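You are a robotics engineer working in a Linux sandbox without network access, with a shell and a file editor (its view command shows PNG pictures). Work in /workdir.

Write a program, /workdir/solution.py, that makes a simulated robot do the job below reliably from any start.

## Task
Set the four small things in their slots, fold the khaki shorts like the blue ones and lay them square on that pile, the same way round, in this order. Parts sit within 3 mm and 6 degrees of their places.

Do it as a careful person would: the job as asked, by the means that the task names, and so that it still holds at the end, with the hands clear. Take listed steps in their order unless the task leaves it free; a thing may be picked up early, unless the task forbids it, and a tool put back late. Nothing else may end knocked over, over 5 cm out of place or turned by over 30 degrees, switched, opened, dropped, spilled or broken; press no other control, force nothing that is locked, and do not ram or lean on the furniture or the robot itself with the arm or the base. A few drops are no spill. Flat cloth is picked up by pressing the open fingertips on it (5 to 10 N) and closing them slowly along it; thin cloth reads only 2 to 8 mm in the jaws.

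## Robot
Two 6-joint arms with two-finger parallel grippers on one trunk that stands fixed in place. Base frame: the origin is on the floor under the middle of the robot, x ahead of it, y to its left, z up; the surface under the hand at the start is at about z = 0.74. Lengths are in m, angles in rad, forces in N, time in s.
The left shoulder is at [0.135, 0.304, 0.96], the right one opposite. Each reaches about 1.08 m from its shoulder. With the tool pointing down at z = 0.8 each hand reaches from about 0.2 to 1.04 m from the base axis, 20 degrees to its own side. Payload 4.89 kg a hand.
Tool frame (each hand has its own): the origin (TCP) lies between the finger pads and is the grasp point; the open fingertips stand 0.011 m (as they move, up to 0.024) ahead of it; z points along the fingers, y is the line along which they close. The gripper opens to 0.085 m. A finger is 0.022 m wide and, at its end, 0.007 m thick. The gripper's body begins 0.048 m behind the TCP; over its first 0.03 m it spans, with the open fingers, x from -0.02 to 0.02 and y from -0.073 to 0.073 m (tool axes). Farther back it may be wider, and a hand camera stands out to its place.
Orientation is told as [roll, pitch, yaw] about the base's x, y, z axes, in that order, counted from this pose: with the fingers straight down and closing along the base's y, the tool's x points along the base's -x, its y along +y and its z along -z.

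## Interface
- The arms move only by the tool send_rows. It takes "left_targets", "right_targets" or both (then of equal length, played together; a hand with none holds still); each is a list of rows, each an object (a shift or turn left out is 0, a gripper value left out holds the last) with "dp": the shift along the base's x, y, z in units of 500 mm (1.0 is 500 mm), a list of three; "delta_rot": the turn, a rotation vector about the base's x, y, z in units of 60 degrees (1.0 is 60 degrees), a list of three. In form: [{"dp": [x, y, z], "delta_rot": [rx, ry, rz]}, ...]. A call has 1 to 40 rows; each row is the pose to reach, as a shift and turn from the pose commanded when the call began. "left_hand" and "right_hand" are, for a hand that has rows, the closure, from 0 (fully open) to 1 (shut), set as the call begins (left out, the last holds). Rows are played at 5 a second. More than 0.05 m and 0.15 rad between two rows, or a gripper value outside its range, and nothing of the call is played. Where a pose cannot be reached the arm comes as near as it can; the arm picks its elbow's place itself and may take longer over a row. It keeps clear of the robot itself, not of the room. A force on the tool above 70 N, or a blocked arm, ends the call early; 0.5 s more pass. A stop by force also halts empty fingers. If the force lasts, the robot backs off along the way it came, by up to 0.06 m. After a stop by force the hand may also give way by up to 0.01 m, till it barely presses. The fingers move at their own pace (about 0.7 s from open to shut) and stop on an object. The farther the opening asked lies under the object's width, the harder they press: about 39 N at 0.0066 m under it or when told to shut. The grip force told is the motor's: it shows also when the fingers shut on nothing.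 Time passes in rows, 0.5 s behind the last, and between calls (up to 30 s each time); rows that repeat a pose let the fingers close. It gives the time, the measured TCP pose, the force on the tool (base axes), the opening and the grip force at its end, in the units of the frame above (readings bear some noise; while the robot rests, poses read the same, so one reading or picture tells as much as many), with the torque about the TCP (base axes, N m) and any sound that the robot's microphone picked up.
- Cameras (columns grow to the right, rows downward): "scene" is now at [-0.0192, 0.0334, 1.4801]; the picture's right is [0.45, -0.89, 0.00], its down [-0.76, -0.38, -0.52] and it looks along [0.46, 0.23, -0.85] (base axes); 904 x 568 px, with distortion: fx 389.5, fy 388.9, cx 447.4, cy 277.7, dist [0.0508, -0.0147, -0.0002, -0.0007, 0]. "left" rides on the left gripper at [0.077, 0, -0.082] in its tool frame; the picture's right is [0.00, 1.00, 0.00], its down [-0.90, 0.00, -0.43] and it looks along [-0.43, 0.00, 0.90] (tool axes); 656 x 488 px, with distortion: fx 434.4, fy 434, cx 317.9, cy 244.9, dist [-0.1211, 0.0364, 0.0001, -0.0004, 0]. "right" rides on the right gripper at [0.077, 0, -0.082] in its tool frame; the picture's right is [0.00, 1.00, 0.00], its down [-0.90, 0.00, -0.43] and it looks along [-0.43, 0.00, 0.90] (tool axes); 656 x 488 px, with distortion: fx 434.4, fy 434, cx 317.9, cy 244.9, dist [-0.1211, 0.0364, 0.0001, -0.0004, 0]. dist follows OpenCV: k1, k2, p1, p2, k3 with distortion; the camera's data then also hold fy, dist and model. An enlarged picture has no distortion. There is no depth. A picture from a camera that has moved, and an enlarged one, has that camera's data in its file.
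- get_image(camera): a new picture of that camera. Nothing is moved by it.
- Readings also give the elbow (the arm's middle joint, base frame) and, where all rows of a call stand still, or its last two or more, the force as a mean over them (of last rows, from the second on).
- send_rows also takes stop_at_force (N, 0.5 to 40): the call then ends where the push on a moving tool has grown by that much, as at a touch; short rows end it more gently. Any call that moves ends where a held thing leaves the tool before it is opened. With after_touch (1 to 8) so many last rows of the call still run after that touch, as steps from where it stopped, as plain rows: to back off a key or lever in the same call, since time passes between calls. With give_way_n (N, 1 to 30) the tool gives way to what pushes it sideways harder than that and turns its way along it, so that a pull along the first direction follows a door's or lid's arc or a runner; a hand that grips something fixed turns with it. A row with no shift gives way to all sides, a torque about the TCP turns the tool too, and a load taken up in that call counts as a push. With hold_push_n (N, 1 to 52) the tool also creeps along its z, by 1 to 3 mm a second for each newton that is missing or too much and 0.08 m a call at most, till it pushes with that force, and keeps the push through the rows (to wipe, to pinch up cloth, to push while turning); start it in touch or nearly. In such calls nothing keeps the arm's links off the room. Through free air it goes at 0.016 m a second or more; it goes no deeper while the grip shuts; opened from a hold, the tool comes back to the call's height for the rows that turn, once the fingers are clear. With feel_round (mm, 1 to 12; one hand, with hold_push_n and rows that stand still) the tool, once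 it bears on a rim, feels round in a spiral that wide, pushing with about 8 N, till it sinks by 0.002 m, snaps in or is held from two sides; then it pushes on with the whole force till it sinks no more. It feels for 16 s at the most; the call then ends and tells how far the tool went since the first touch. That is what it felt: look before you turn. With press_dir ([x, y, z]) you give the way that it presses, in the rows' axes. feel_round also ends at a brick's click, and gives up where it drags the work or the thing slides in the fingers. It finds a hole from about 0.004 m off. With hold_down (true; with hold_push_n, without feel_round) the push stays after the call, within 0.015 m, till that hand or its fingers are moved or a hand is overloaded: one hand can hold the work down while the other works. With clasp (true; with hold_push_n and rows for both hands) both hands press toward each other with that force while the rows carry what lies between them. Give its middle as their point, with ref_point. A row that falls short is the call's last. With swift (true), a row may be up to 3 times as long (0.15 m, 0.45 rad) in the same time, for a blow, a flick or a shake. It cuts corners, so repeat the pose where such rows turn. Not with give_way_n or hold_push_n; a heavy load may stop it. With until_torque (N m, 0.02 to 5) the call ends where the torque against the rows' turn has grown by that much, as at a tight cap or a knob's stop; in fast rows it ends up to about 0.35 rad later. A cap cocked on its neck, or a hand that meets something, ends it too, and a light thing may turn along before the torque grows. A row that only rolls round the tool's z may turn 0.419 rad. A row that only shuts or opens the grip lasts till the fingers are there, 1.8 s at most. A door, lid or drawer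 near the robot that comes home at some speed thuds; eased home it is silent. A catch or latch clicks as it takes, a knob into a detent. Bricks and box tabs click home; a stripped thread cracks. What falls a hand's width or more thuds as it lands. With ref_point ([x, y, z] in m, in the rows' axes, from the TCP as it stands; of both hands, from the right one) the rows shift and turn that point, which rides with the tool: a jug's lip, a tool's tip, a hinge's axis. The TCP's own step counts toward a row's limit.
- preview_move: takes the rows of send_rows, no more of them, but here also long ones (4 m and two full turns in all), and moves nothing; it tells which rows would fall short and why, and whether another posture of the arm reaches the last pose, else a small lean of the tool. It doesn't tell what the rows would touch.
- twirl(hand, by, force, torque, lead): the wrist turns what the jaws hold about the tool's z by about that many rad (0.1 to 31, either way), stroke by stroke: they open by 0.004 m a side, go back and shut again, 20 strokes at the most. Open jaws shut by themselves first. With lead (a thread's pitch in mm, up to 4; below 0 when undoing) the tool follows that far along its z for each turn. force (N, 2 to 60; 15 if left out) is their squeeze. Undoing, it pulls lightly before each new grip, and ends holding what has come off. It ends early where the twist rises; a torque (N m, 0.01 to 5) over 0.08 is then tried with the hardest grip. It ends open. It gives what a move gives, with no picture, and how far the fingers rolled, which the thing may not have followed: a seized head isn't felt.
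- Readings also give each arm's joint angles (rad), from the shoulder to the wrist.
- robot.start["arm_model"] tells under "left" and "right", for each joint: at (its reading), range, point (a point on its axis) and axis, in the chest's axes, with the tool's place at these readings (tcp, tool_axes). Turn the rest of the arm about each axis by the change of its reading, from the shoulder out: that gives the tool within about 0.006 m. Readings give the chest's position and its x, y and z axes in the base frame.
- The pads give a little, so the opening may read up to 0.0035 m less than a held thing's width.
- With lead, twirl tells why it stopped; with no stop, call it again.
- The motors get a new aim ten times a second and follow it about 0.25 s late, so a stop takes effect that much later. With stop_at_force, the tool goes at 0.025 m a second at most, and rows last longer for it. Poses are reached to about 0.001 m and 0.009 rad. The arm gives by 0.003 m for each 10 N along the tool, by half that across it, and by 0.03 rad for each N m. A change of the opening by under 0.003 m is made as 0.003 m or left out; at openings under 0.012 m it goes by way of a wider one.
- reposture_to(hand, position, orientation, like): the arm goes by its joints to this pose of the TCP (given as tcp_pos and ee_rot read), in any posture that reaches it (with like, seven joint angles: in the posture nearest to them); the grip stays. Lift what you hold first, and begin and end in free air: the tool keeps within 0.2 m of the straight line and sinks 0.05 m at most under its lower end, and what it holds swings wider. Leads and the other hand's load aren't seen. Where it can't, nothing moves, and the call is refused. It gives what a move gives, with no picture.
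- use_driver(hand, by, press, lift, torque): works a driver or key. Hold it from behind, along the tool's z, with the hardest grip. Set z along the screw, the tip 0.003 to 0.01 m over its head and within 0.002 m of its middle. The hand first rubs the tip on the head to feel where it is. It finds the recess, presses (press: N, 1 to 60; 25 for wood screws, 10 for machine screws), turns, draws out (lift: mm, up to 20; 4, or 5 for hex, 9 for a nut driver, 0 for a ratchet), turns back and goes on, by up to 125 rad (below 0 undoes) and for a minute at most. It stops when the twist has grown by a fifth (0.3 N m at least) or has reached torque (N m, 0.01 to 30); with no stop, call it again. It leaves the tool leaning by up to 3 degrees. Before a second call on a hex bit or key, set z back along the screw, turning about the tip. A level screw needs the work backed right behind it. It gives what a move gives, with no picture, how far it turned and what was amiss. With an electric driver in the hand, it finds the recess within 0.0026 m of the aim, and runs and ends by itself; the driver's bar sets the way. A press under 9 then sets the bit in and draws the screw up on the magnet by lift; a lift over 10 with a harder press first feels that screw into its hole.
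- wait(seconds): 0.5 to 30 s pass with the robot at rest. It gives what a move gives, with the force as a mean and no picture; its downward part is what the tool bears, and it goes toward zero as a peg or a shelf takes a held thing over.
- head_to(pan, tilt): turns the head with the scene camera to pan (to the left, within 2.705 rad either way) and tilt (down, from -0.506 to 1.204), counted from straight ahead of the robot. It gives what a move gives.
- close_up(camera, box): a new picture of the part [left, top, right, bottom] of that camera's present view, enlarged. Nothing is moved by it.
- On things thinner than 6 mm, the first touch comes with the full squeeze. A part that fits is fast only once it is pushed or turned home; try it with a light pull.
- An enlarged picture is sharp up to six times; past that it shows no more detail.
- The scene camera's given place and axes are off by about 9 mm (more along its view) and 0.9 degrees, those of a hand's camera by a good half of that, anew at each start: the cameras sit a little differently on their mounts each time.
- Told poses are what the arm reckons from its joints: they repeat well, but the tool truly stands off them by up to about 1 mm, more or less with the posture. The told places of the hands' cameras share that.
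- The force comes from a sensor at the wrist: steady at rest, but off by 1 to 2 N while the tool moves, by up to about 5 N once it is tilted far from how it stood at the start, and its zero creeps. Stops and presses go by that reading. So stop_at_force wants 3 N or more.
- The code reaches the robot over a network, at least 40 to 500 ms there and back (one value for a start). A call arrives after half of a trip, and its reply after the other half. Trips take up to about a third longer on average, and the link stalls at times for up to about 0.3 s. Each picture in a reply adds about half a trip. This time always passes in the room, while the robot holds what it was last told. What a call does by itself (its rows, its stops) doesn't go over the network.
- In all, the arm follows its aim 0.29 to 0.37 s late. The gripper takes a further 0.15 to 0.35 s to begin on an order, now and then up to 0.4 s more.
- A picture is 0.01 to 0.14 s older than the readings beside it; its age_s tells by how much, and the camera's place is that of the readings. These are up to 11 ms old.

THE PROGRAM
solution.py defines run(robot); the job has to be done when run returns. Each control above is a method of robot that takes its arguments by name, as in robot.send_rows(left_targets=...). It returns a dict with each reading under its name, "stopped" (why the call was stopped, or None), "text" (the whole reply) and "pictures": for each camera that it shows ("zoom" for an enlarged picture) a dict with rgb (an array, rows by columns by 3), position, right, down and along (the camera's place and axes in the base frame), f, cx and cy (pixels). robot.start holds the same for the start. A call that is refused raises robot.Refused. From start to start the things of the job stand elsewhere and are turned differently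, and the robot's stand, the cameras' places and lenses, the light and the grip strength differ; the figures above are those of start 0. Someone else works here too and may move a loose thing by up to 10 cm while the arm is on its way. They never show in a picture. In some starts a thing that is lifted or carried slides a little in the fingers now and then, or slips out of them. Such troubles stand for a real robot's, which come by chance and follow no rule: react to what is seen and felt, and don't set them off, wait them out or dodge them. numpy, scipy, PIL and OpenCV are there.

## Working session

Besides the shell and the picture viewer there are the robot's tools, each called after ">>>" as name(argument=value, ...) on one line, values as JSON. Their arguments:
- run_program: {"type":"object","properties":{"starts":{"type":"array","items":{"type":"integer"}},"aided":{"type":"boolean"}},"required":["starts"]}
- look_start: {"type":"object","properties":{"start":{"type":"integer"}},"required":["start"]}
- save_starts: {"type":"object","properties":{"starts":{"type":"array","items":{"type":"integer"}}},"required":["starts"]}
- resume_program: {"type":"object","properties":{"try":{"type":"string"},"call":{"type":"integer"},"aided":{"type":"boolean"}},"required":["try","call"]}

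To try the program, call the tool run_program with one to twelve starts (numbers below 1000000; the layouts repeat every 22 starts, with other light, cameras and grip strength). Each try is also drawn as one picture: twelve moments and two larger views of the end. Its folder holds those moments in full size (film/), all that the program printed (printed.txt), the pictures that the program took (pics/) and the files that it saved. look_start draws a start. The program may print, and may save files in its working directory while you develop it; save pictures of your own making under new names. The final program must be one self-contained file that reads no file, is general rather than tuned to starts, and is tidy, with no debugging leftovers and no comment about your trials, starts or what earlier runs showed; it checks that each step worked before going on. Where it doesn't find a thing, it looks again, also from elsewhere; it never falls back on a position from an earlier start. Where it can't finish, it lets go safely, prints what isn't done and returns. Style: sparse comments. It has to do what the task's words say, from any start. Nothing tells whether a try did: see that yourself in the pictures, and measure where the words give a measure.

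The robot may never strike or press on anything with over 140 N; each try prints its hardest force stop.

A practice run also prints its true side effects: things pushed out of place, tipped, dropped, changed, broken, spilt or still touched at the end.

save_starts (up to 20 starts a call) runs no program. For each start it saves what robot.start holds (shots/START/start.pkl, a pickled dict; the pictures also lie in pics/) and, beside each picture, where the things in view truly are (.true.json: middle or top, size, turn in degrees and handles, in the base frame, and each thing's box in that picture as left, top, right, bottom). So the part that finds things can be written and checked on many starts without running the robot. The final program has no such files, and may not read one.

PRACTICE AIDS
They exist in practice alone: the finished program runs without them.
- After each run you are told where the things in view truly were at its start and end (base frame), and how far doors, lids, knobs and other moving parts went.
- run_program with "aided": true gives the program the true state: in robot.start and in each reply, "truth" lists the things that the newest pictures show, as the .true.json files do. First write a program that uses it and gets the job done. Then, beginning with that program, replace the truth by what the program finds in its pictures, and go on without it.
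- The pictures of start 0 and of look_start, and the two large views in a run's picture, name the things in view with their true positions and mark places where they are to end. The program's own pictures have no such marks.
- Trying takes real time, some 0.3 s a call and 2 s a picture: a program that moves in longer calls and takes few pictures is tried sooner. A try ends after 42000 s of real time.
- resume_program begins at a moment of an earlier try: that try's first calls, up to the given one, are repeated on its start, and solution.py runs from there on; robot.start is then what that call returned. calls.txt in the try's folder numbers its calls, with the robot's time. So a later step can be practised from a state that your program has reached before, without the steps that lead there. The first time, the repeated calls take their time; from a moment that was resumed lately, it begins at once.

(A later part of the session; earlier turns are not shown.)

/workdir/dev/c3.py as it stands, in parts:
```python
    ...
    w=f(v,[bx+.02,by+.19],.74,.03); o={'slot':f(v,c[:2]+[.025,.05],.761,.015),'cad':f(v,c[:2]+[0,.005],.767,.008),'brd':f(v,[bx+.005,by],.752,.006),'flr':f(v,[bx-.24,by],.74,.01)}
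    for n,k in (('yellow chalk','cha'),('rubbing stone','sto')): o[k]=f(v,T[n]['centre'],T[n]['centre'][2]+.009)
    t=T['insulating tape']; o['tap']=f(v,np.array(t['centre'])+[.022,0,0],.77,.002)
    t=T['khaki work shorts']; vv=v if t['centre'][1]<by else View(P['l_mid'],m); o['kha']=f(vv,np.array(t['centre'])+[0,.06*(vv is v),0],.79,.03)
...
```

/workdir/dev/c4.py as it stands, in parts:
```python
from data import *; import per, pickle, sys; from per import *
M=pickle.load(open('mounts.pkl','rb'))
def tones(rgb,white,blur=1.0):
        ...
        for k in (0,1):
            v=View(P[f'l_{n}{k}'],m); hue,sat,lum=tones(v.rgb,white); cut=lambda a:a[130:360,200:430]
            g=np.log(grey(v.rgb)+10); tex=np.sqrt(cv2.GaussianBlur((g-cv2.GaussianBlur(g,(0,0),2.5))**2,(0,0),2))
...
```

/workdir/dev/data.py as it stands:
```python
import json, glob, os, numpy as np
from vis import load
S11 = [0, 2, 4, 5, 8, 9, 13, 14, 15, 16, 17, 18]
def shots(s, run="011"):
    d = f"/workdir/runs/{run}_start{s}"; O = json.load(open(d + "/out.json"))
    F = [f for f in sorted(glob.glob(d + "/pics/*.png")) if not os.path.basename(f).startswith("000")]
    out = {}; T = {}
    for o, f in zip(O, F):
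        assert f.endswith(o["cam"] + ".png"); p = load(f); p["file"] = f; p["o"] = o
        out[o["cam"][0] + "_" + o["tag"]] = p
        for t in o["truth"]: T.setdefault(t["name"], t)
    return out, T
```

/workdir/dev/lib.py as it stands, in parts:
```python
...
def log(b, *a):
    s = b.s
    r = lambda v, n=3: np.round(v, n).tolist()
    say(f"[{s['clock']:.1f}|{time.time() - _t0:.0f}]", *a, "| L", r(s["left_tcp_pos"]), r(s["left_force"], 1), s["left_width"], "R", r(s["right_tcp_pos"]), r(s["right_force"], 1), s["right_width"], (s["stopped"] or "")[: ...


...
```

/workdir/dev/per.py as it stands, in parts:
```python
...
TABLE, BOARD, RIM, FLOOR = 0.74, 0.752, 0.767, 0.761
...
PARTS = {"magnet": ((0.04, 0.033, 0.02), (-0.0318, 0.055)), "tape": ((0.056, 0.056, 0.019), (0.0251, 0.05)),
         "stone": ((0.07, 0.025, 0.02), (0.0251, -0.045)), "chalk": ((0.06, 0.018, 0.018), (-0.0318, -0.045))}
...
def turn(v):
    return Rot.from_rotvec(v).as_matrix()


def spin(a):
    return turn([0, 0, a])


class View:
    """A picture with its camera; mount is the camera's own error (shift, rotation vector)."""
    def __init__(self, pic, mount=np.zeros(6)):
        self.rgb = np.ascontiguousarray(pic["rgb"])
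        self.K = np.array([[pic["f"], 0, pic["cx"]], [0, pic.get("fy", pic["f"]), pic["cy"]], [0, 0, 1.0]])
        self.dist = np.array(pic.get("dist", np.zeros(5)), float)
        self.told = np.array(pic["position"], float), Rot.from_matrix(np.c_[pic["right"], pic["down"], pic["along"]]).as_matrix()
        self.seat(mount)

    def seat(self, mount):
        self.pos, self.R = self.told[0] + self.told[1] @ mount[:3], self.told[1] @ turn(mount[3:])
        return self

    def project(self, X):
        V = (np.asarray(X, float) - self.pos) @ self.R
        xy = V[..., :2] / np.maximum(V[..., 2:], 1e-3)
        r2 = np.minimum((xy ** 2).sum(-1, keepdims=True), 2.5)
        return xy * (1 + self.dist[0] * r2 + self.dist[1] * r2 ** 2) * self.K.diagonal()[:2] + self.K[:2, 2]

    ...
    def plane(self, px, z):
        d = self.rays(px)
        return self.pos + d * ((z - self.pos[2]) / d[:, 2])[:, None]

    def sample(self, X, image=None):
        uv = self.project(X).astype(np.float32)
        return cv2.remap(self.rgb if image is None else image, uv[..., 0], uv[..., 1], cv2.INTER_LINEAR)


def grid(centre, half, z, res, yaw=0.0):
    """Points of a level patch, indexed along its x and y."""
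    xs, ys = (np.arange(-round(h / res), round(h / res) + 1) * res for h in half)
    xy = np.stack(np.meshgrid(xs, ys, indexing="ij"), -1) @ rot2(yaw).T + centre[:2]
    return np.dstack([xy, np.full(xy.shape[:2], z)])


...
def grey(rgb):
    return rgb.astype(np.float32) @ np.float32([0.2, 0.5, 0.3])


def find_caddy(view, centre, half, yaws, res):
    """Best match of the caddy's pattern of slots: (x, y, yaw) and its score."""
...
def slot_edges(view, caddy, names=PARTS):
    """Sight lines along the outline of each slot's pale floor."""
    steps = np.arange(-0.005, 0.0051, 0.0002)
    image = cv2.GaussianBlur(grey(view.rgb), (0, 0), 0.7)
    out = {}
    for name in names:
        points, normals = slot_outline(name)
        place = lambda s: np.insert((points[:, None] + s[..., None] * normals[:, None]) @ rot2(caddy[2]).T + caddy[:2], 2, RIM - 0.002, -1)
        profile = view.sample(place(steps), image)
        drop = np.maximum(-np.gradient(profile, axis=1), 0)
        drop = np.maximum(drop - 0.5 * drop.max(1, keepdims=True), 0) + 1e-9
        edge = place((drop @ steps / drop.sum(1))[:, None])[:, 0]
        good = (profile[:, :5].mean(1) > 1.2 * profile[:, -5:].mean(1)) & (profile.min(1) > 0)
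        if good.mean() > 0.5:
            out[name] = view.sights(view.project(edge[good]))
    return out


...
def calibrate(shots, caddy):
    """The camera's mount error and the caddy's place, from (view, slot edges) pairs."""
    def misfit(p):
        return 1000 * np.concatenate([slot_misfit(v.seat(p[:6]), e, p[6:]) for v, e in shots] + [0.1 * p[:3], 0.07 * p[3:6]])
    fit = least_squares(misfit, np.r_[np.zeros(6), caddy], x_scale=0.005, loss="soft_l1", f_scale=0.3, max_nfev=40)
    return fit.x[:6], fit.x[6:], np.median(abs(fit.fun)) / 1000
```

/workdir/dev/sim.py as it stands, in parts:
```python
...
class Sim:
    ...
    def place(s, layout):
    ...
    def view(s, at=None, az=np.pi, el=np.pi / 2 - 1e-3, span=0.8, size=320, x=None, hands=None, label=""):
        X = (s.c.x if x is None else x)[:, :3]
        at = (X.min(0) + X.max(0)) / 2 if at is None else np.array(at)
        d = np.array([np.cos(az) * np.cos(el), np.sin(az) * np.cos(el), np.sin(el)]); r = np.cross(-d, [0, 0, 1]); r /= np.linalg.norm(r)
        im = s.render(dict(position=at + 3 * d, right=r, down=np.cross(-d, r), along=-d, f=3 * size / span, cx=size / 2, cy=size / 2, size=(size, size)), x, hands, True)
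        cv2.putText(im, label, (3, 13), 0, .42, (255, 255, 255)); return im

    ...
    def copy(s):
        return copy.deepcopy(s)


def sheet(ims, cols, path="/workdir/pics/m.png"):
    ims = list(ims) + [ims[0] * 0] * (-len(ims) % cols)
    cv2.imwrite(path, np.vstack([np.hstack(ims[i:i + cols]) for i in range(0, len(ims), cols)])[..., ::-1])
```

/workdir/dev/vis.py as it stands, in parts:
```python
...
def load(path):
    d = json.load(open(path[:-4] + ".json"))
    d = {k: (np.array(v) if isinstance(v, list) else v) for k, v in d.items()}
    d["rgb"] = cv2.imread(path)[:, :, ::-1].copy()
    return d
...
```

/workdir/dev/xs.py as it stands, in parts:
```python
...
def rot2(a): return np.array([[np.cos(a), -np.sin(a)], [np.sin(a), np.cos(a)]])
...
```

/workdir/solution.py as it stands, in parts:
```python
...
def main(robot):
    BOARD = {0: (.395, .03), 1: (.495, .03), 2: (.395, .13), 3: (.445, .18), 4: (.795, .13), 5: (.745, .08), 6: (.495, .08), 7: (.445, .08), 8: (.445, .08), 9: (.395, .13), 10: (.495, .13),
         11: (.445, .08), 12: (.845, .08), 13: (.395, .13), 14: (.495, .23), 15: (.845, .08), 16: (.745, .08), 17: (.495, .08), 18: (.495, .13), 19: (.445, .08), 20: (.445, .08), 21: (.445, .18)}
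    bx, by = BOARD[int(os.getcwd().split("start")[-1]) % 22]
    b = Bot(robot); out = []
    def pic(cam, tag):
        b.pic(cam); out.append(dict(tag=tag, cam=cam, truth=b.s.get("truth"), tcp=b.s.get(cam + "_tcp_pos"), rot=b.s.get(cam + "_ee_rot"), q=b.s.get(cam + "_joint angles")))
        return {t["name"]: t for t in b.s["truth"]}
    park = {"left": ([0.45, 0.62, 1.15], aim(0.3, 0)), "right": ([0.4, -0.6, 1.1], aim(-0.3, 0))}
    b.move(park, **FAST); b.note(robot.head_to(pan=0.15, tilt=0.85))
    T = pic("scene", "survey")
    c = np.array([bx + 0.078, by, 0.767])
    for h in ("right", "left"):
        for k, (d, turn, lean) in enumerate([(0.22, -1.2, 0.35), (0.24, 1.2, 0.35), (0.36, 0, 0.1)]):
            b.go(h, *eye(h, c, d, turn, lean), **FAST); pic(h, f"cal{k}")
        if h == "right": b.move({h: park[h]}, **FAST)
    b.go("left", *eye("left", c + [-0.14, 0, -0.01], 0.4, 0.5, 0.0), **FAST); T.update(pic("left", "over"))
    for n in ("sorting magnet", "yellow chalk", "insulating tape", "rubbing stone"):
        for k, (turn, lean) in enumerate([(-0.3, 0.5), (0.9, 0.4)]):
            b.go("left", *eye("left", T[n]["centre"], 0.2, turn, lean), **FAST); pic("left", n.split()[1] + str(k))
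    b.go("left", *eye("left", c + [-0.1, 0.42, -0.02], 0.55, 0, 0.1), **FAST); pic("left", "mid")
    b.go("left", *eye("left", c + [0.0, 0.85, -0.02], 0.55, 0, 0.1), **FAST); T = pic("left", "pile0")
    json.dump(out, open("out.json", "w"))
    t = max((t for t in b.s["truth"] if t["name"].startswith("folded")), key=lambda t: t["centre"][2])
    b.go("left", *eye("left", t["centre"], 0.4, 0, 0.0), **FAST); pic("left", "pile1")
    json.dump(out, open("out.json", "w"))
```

View /workdir/pics/m.png

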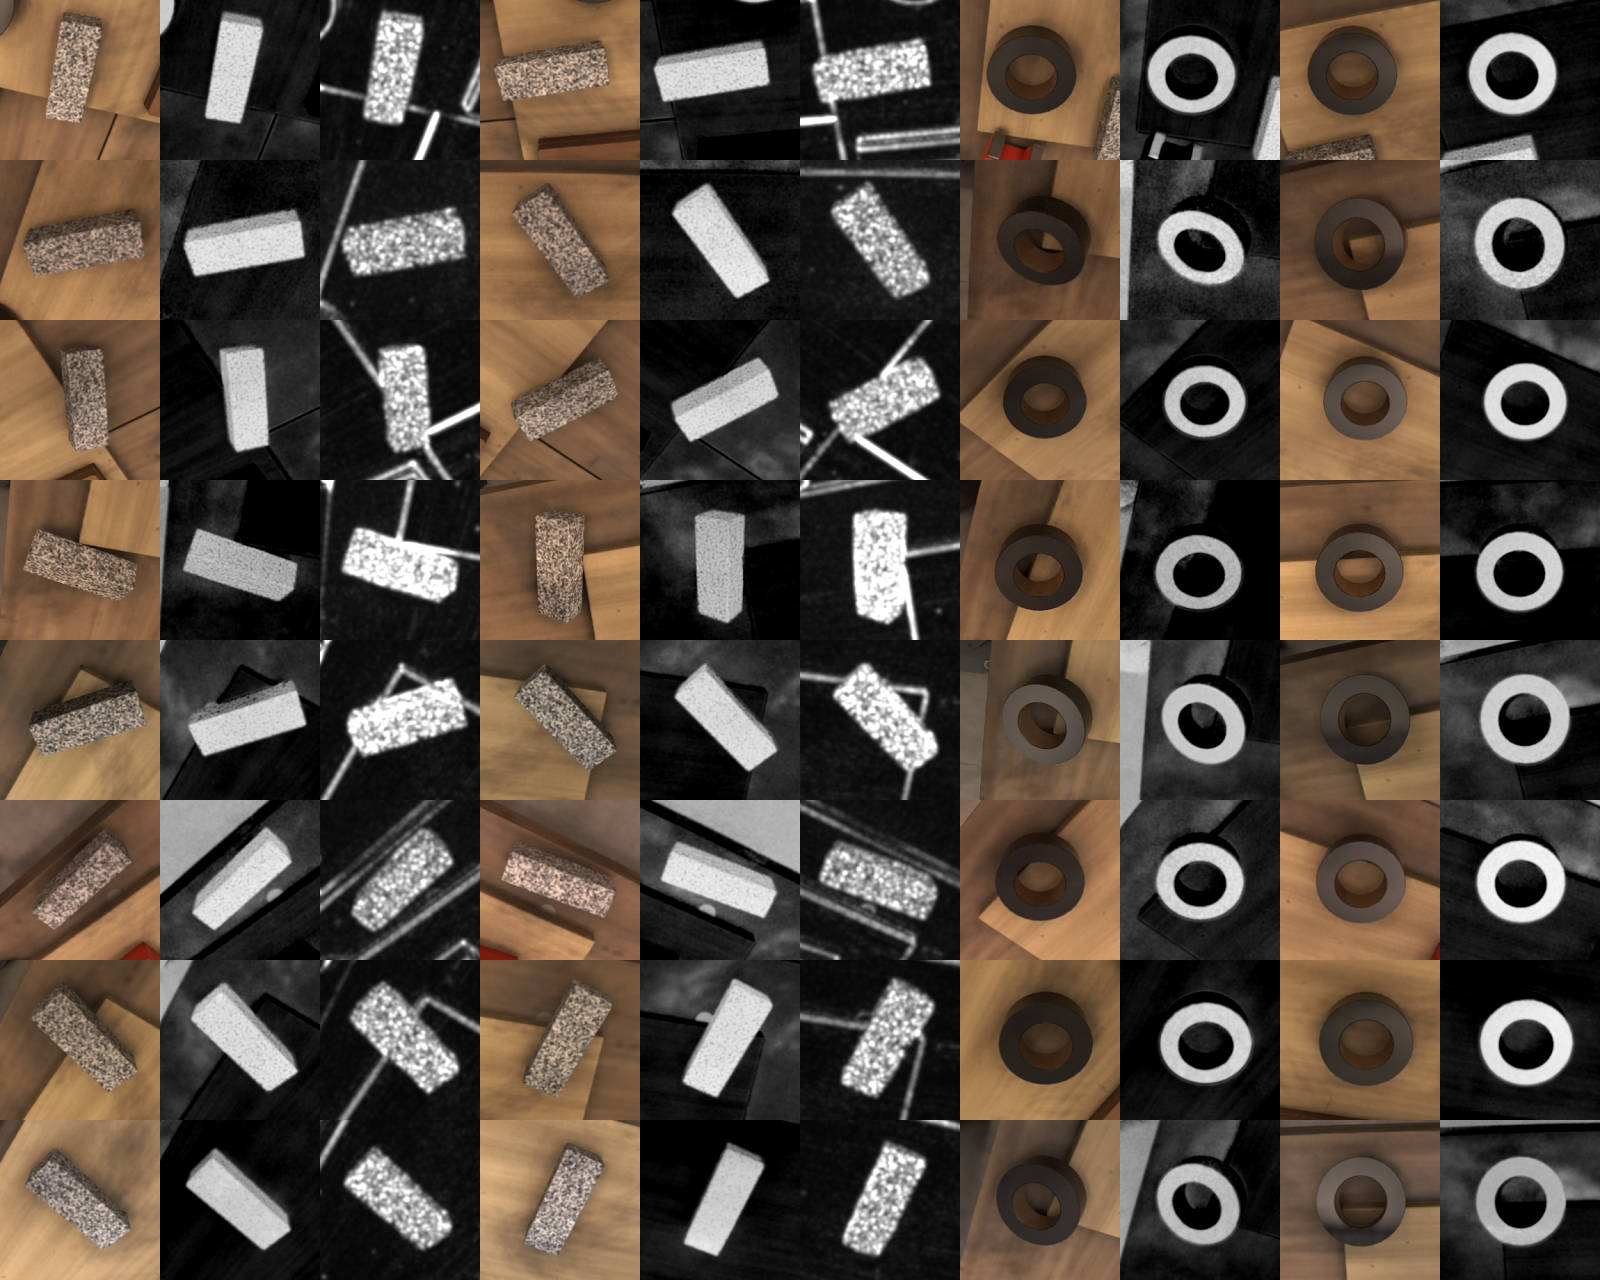

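```bash
cd /workdir/dev; cat >> per.py <<'E'


def logs(rgb, blur=1.0):
    return np.log(cv2.GaussianBlur(rgb.astype(np.float32), (0, 0), blur) + 3)


# weights of the log colours that make a part stand out, and how far below the part's own level its edge lies
TINT = {"chalk": ((-1, 2, -1), 0.35), "magnet": ((1, -1, 0), 0.45), "stone": ((-1, 0, 1), 0.12), "tape": ((-1, 0, 1), 0.11)}
CUBE = np.array([[i, j, k] for i in (-0.5, 0.5) for j in (-0.5, 0.5) for k in (-0.5, 0.5)])
AROUND = np.array([rot2(a)[0] for a in np.arange(48) * np.pi / 24])


def solids(name):
    """Convex pieces of what shows in the part's colour, in its own frame."""
    size = np.array(PARTS[name][0])
    if name == "tape":
        return [np.insert(AROUND * size[0] / 2, 2, size[2] / 2, 1)]
    if name == "magnet":
        return [CUBE * [0.04, 0.009, 0.02] + [0, -0.012, 0]] + [CUBE * [0.008, 0.027, 0.02] + [x, -0.003, 0] for x in (-0.016, 0.016)]
    return [CUBE * size]


def speckle(rgb):
    g = np.log(grey(rgb) + 10)
    return cv2.medianBlur(cv2.GaussianBlur(abs(cv2.GaussianBlur(g, (0, 0), 0.7) - cv2.GaussianBlur(g, (0, 0), 2)), (0, 0), 1.5), 5)


def disc(radius):
    return cv2.getStructuringElement(cv2.MORPH_ELLIPSE, (2 * radius + 1,) * 2)


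def jaws(view, width):
    """Pixels that the hand's own fingers may cover."""
    mask = np.zeros(view.rgb.shape[:2], np.uint8)
    axes = np.array([[0, 1, 0], [-0.9, 0, -0.43], [-0.43, 0, 0.9]])
    for side in (-1, 1):
        tip = np.interp(width, [0.02, 0.043, 0.06, 0.085], [0.024, 0.0225, 0.0195, 0.011]) + 0.002
        for y, z in (((0, 0.011), (-0.03, tip)), ((0, 0.035), (-0.045, tip - 0.025))):
            P = np.array([[x, side * (width / 2 + a - 0.001), b] for x in (-0.013, 0.013) for a in y for b in z])
            X = view.told[0] + (P - [0.077, 0, -0.082]) @ axes.T @ view.told[1].T
            cv2.fillConvexPoly(mask, cv2.convexHull(view.project(X).astype(np.int32)), 1)
    return mask > 0


def spot(view, name, allowed):
    """Most likely place of a part among the allowed points of the bench."""
    tint = logs(view.rgb) @ np.float32(TINT[name][0])
    X = grid(view.plane([view.K[:2, 2]], 0.768)[0], (0.36, 0.36), 0.768, 0.002)
    seen = cv2.erode(view.sample(X, np.uint8(~view.hidden)), disc(2)) > 0
    top = view.sample(X, tint - np.median(tint)) * seen
    if name == "tape":
        r = np.linalg.norm(grid([0, 0], (0.036, 0.036), 0, 0.002)[..., :2], axis=-1)
        mean = lambda a, b: cv2.filter2D(top, -1, np.float32((r >= a) & (r < b)) / ((r >= a) & (r < b)).sum())
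        score = mean(0.018, 0.026) - np.maximum(mean(0, 0.013), mean(0.03, 0.036))
    elif name == "stone":
        score = cv2.blur(np.clip(top, 0, 0.3) * np.clip(view.sample(X, speckle(view.rgb)) / 0.04, 0, 1) ** 2, (11, 11))
    else:
        score = cv2.blur(top, (9, 9)) * 0.12 / TINT[name][1]
    score = score * (allowed(X[..., :2]) & seen)
    at = np.unravel_index(score.argmax(), score.shape)
    return X[at], score[at]


def outline(view, name, near):
    """The part's pixels near a point, how far they extend in each direction, and where that is to be trusted."""
    weights, margin = TINT[name]
    tint = logs(view.rgb, 0.8) @ np.float32(weights)
    scale = view.K[0, 0] / np.linalg.norm(near - view.pos)
    reach = np.linalg.norm(np.indices(tint.shape)[::-1] - view.project(near)[:, None, None], axis=0) / scale
    core = (reach < 0.028) & ~view.hidden
    if name == "stone":
        core &= speckle(view.rgb) > 0.03
    if core.sum() < 100:
        return None
    mask = np.uint8((tint > np.percentile(tint[core], 85) - margin) & (reach < 0.06) & ~view.hidden)
    if name == "stone":
        mask &= cv2.morphologyEx(np.uint8(speckle(view.rgb) > 0.025), cv2.MORPH_CLOSE, disc(4))
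    mask = cv2.morphologyEx(cv2.morphologyEx(mask, cv2.MORPH_CLOSE, disc(2)), cv2.MORPH_OPEN, disc(2))
    labels = cv2.connectedComponents(mask)[1]
    votes = np.bincount(labels[core], minlength=2)[1:]
    if votes.max() < 100:
        return None
    mask = labels == 1 + votes.argmax()
    hull = cv2.convexHull(cv2.findNonZero(np.uint8(mask)))[:, 0]
    far = hull[(hull @ AROUND.T).argmax(0)]
    return mask, (far * AROUND).sum(1), cv2.dilate(np.uint8(view.hidden), disc(4))[far[:, 1], far[:, 0]] == 0


def fit_part(name, views, near, guesses=None):
    """Middle and axes of a part from its outlines, and the misfit in pixels."""
    seen = [(v, *o) for v in views for o in [outline(v, name, near)] if o]
    if len(seen) < len(views):
        return None
    body = np.vstack(solids(name))
    if guesses is None:
        v, mask = seen[0][:2]
        xy = v.plane(cv2.findNonZero(np.uint8(mask))[::7, 0], near[2])[:, :2]
        axis = np.linalg.eigh(np.cov(xy.T))[1][:, 1]
        near = np.array([*xy.mean(0), near[2] - 0.004])
        rolls = {"tape": [0], "chalk": [0, 0.5, -0.5], "stone": [0, 0.6, -0.6, 1.57], "magnet": [0, 1.57]}[name]
        guesses = [spin(np.arctan2(axis[1], axis[0]) + a) @ turn([r, 0, 0]) for r in rolls for a in np.arange(8 if name == "magnet" else 1) * np.pi / 4]
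    fits = []
    for R0 in guesses:
        def misfit(p):
            X = p[:3] + body @ (turn(p[3:6]) @ R0).T
            return np.concatenate([((v.project(X) @ AROUND.T).max(0) + p[6] - extent)[ok] for v, _, extent, ok in seen] + [p[6:], p[3:6] * 0.3])
        fit = least_squares(misfit, np.r_[near, 0, 0, 0, 0], x_scale=[0.003] * 3 + [0.1] * 3 + [1], loss="soft_l1", max_nfev=25)
        p, R = fit.x[:3], turn(fit.x[3:6]) @ R0
        error = np.mean(np.minimum(abs(fit.fun), 4))
        for v, mask, _, _ in seen * (name == "magnet"):
            drawn = np.zeros(mask.shape, np.uint8)
            for piece in solids(name):
                cv2.fillConvexPoly(drawn, cv2.convexHull(v.project(p + piece @ R.T).round().astype(np.int32)), 1)
            error += 3 * ((drawn != mask) & ~v.hidden).sum() / mask.sum() / len(seen)
        fits.append((p, R, error))
    return min(fits, key=lambda f: f[2])
E
cat > c5.py <<'E'
from data import *; import per, pickle, sys, time; from per import *
M=pickle.load(open('mounts.pkl','rb')); NM={'magnet':'sorting magnet','chalk':'yellow chalk','tape':'insulating tape','stone':'rubbing stone'}
def V(p,m):
    v=View(p,m); v.hidden=jaws(v,.085); return v
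ims=[]
for s in map(int,sys.argv[1:] or S11):
    P,T=shots(s); m,c,_=M[s,'l']; o=[]
    for n in PARTS:
        t=T[NM[n]]; t0=time.time()
        near,sc=spot(V(P['l_over'],m),n,lambda xy:(xy[...,0]>c[0]-.265)&(np.linalg.norm(xy-c[:2],axis=-1)<.4))
        vs=[V(P[f'l_{n}{k}'],m) for k in (0,1)]; r=fit_part(n,vs,near)
        if r is None: o.append(f"{n[:3]} NONE {np.round(near-t['centre'],3)}"); continue
        p,R,e=r; dy=(np.degrees(np.arctan2(R[1,0],R[0,0]))-t['yaw']+90)%180-90
        o.append(f"{n[:3]} {sc:.2f} {np.round((p-t['centre'])*1e3).astype(int)} y{dy*(n!='tape'):+.0f} t{np.degrees(np.arccos(abs(R[2,2]))):.0f}/{t['tilt']} e{e:.1f}")
        if e>1.0 or np.linalg.norm(p-t['centre'])>.002:
            for v in vs:
                im=v.rgb.copy(); mk=outline(v,n,near)[0]; im[mk&~(cv2.erode(np.uint8(mk),disc(1))>0)]=(0,255,0)
                for q in v.project(p+np.vstack(solids(n))@R.T): cv2.circle(im,tuple(q.round().astype(int)),1,(0,255,255),-1)
                im=im[135:355,210:430].copy(); cv2.putText(im,str(s),(3,14),0,.5,(255,255,255)); ims.append(im)
    print(s,' | '.join(o))
from sim import sheet
if ims: sheet(ims[:24],6)
E
time python3 c5.py
```

```text
0 mag 0.30 [-1 -2  6] y-3 t47/33 e3.5 | tap 0.37 [0 0 1] y-0 t0/0 e0.1 | sto 0.30 [0 0 9] y-1 t40/0 e1.5 | cha 0.26 [0 0 0] y+0 t3/0 e0.7
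2 mag 0.30 [ 0 -1  1] y-1 t24/22 e1.1 | tap 0.29 [ 0 -1 -1] y+0 t20/21 e0.3 | sto 0.29 [ 0 -1  2] y+1 t3/0 e1.1 | cha 0.33 [1 0 0] y-0 t17/16 e0.8
4 mag 0.29 [0 1 0] y-1 t25/19 e0.9 | tap 0.38 [-1  0  0] y-0 t1/0 e0.3 | sto 0.30 [-1  1  1] y+0 t21/20 e0.7 | cha 0.30 [0 0 1] y+1 t1/90 e0.7
5 mag 0.29 [1 0 0] y+0 t26/23 e1.7 | tap 0.39 [0 1 0] y-0 t1/0 e0.4 | sto 0.30 [0 1 1] y+1 t3/0 e0.6 | cha 0.31 [0 1 0] y+1 t3/0 e0.7
8 mag 0.16 [0 0 0] y-0 t1/0 e0.7 | tap 0.33 [0 0 0] y-0 t1/0 e0.2 | sto 0.30 [0 0 1] y-0 t33/32 e0.5 | cha 0.24 [0 0 0] y-0 t2/0 e0.7
9 mag 0.18 [1 0 2] y+2 t8/0 e1.7 | tap 0.23 [ 1 -1  0] y+0 t21/21 e0.3 | sto 0.29 [ 0 -1  2] y+1 t4/0 e1.4 | cha 0.27 [1 0 0] y-0 t3/0 e0.8
13 mag 0.32 [ 6 -7 -6] y-10 t68/27 e2.9 | tap 0.39 [-1  0  0] y-0 t0/0 e0.3 | sto 0.29 [-1 -1  1] y-1 t4/0 e1.1 | cha 0.30 [ 0 -1 -1] y-0 t1/0 e0.7
14 mag 0.25 [0 1 0] y-0 t23/23 e0.8 | tap 0.36 [ 0  0 -1] y-0 t1/0 e0.3 | sto 0.29 [0 1 0] y+0 t19/16 e0.8 | cha 0.30 [0 1 0] y-0 t3/0 e0.8
15 mag 0.12 [-1  0  0] y+0 t1/0 e0.8 | tap 0.34 [-1  0 -1] y+0 t1/0 e0.3 | sto 0.29 [ 0 -1  1] y+1 t88/90 e0.7 | cha 0.29 [ 0 -1 -1] y+1 t3/0 e0.7
16 mag 0.12 [1 0 0] y+0 t1/0 e1.0 | tap 0.39 [1 1 1] y-0 t1/0 e0.3 | sto 0.29 [1 1 5] y+0 t1/90 e1.4 | cha 0.33 [2 0 1] y-1 t6/90 e0.9
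17 mag 0.19 [ 4  3 -6] y-5 t81/90 e5.0 | tap 0.38 [1 1 0] y-0 t1/0 e0.3 | sto 0.30 [1 1 1] y+1 t2/0 e0.8 | cha 0.30 [ 1  1 -1] y+0 t1/0 e0.8
18 mag 0.20 [0 0 0] y+0 t1/0 e0.8 | tap 0.24 [0 0 0] y-0 t21/20 e0.9 | sto 0.30 [0 0 3] y-1 t5/0 e1.2 | cha 0.27 [0 0 0] y+0 t1/90 e0.8
real	0m7.420s
user	0m7.490s
sys	0m0.184s
```

View /workdir/pics/m.png

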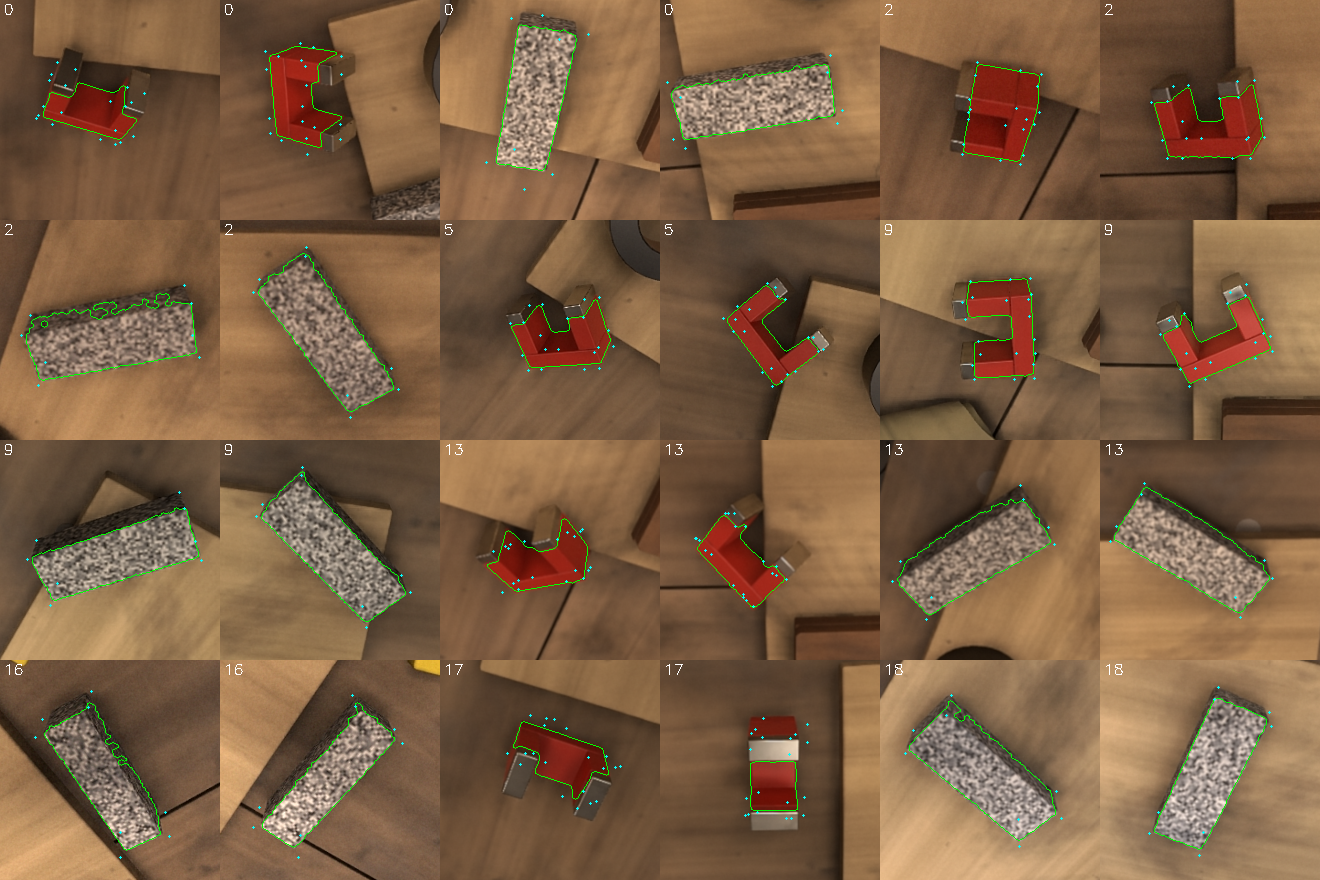

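```bash
cd /workdir/dev; python3 - <<'E'
s=open('per.py').read()
s=s.replace('"stone": ((-1, 0, 1), 0.12)','"stone": ((-1, 0, 1), 0.2)')
s=s.replace('''    mask = labels == 1 + votes.argmax()
''','''    mask = np.isin(labels, 1 + np.flatnonzero(votes >= votes.max() * (0.1 if name == "magnet" else 1)))
''')
a=s.index('    fits = []\n    for R0')
s=s[:a]+'''    fits = []
    for R0 in guesses:
        def misfit(p):
            R = turn(p[3:6]) @ R0
            out = [p[6:], p[3:6] * 0.3]
            for v, _, extent, trusted in seen:
                reach = v.project(p[:3] + body @ R.T) @ AROUND.T
                miss = reach.max(0) + p[6] - extent
                if name == "magnet" and R[:, 1] @ (v.pos - p[:3]) > 0:
                    miss[(miss > 0) & (body[reach.argmax(0), 1] > 0)] *= 0.2
                out.append(miss[trusted])
            return np.concatenate(out)
        fit = least_squares(misfit, np.r_[near, 0, 0, 0, 0], x_scale=[0.003] * 3 + [0.1] * 3 + [1], loss="soft_l1", max_nfev=25)
        p, R = fit.x[:3], turn(fit.x[3:6]) @ R0
        error = np.mean(np.minimum(abs(fit.fun), 4))
        if name == "magnet":
            for v, mask, _, _ in seen:
                red, poles = (cover(v, [p + piece @ R.T for piece in pieces]) for pieces in (solids(name), POLES))
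                error += 3 * ((red != mask) & (mask | ~poles) & ~v.hidden).sum() / mask.sum() / len(seen)
        fits.append((p, R, error))
    return min(fits, key=lambda f: f[2])


def cover(view, pieces):
    drawn = np.zeros(view.rgb.shape[:2], np.uint8)
    for piece in pieces:
        cv2.fillConvexPoly(drawn, cv2.convexHull(view.project(piece).round().astype(np.int32)), 1)
    return drawn > 0
'''
s=s.replace('AROUND = np','POLES = [CUBE * [0.008, 0.006, 0.02] + [x, 0.0135, 0] for x in (-0.016, 0.016)]\nAROUND = np')
s=s.replace('"magnet": [0, 1.57]}','"magnet": [0, 0.6, -0.5, 1.57, -1.57]}')
s=s.replace(" & (profile.min(1) > 0)\n"," & (profile.min(1) > 0)\n        good &= view.sample(place(steps), np.uint8(view.hidden)).max(1) == 0\n")
s=s.replace("        self.seat(mount)\n","        self.hidden = np.zeros(self.rgb.shape[:2], bool)\n        self.seat(mount)\n",1)
open('per.py','w').write(s)
E
cat > c6.py <<'E'
from data import *; import per, pickle; from per import *; from sim import BOARD as BD
M=pickle.load(open('mounts.pkl','rb'))
for s in S11:
    P,T=shots(s); c=M[s,'l'][1]; VS=[]
    for k in ('cal0','cal1','cal2','over'):
        v=View(P['l_'+k]); v.hidden=jaws(v,.085); q,sq=find_caddy(v,c,(.13,.15),c[2]+np.arange(-.06,.07,.02),.001); VS.append((v,slot_edges(v,q)))
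    m,c,e=calibrate(VS,c); M[s,'l']=m,c,e; print(s,np.round((c-[BD[s][0]+.078,BD[s][1],0])*1e3,1),round(e*1e3,2),end=' | ')
pickle.dump(M,open('mounts.pkl','wb'))
E
python3 c6.py; echo; time python3 c5.py
```

```text
0 [-0.2 -0.4  3.1] 0.09 | 2 [ 0.3 -1.1  0.4] 0.11 | 4 [-0.9  0.3  0.9] 0.08 | 5 [ 0.2  1.2 -2.2] 0.12 | 8 [ 0.2  0.1 -0.2] 0.09 | 9 [ 0.3 -0.8  0.5] 0.09 | 13 [-0.9 -0.7  0.8] 0.11 | 14 [-0.4  0.6  1. ] 0.11 | 15 [-0.6 -0.2 -0.2] 0.09 | 16 [1.3 0.5 0.4] 0.18 | 17 [0.6 0.7 1.2] 0.1 | 18 [-0.6 -0.1 -1.7] 0.1 | 
0 mag 0.30 [ 0 -1  2] y-1 t39/33 e1.5 | tap 0.37 [0 0 0] y-0 t0/0 e0.1 | sto 0.30 [ 0 -1  1] y-0 t2/0 e0.9 | cha 0.26 [0 0 0] y+1 t3/0 e0.7
2 mag 0.30 [ 0 -1  0] y-1 t24/22 e0.6 | tap 0.28 [ 0 -1 -1] y+0 t20/21 e0.3 | sto 0.29 [ 1 -1  1] y+0 t2/0 e0.7 | cha 0.33 [1 0 0] y+0 t17/16 e0.9
4 mag 0.29 [0 0 0] y-1 t23/19 e0.8 | tap 0.38 [-1  0  0] y-0 t1/0 e0.3 | sto 0.30 [-1  1  1] y+0 t21/20 e0.6 | cha 0.30 [0 0 1] y+0 t1/90 e0.7
5 mag 0.29 [1 1 1] y-0 t23/23 e1.0 | tap 0.39 [0 1 0] y+0 t1/0 e0.4 | sto 0.30 [0 1 0] y-0 t5/0 e0.8 | cha 0.31 [0 1 0] y+1 t2/0 e0.7
8 mag 0.16 [0 0 0] y-0 t3/0 e0.6 | tap 0.33 [0 0 0] y-0 t0/0 e0.2 | sto 0.30 [0 1 1] y-0 t33/32 e0.4 | cha 0.24 [0 0 0] y-0 t2/0 e0.7
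9 mag 0.18 [ 0 -1  0] y-0 t2/0 e0.9 | tap 0.23 [ 1 -1  0] y+0 t20/21 e0.3 | sto 0.29 [ 0 -1  1] y+0 t2/0 e0.7 | cha 0.27 [ 1 -1  0] y+0 t3/0 e0.8
13 mag 0.32 [ 0 -1 -1] y+2 t28/27 e1.4 | tap 0.39 [-1  0  0] y-0 t0/0 e0.3 | sto 0.29 [-1 -1  1] y-1 t2/0 e0.8 | cha 0.30 [ 0 -1 -1] y-0 t2/0 e0.7
14 mag 0.25 [ 0  1 -1] y-0 t23/23 e0.7 | tap 0.36 [ 0  0 -1] y-0 t1/0 e0.3 | sto 0.29 [ 0  1 -1] y+0 t18/16 e0.6 | cha 0.30 [0 1 0] y-0 t3/0 e0.8
15 mag 0.12 [-1  0  0] y-0 t1/0 e0.8 | tap 0.34 [-1  0 -1] y+0 t1/0 e0.3 | sto 0.29 [ 0 -1  0] y+0 t89/90 e0.6 | cha 0.29 [ 0 -1 -1] y+1 t3/0 e0.7
16 mag 0.12 [ 2  0 -1] y+0 t0/0 e0.7 | tap 0.39 [1 1 0] y-0 t1/0 e0.3 | sto 0.29 [1 1 2] y-0 t90/90 e0.7 | cha 0.33 [2 0 0] y-1 t6/90 e0.9
17 mag 0.19 [ 3  1 -5] y-2 t84/90 e1.8 | tap 0.38 [1 1 0] y-0 t1/0 e0.3 | sto 0.30 [1 1 0] y+1 t1/0 e0.6 | cha 0.30 [ 1  1 -1] y+0 t1/0 e0.8
18 mag 0.20 [0 0 0] y+0 t1/0 e0.8 | tap 0.24 [0 0 0] y-0 t21/20 e0.9 | sto 0.30 [0 0 2] y-1 t4/0 e0.8 | cha 0.27 [0 0 0] y-0 t1/90 e0.8
real	0m11.378s
user	0m11.516s
sys	0m0.116s
```

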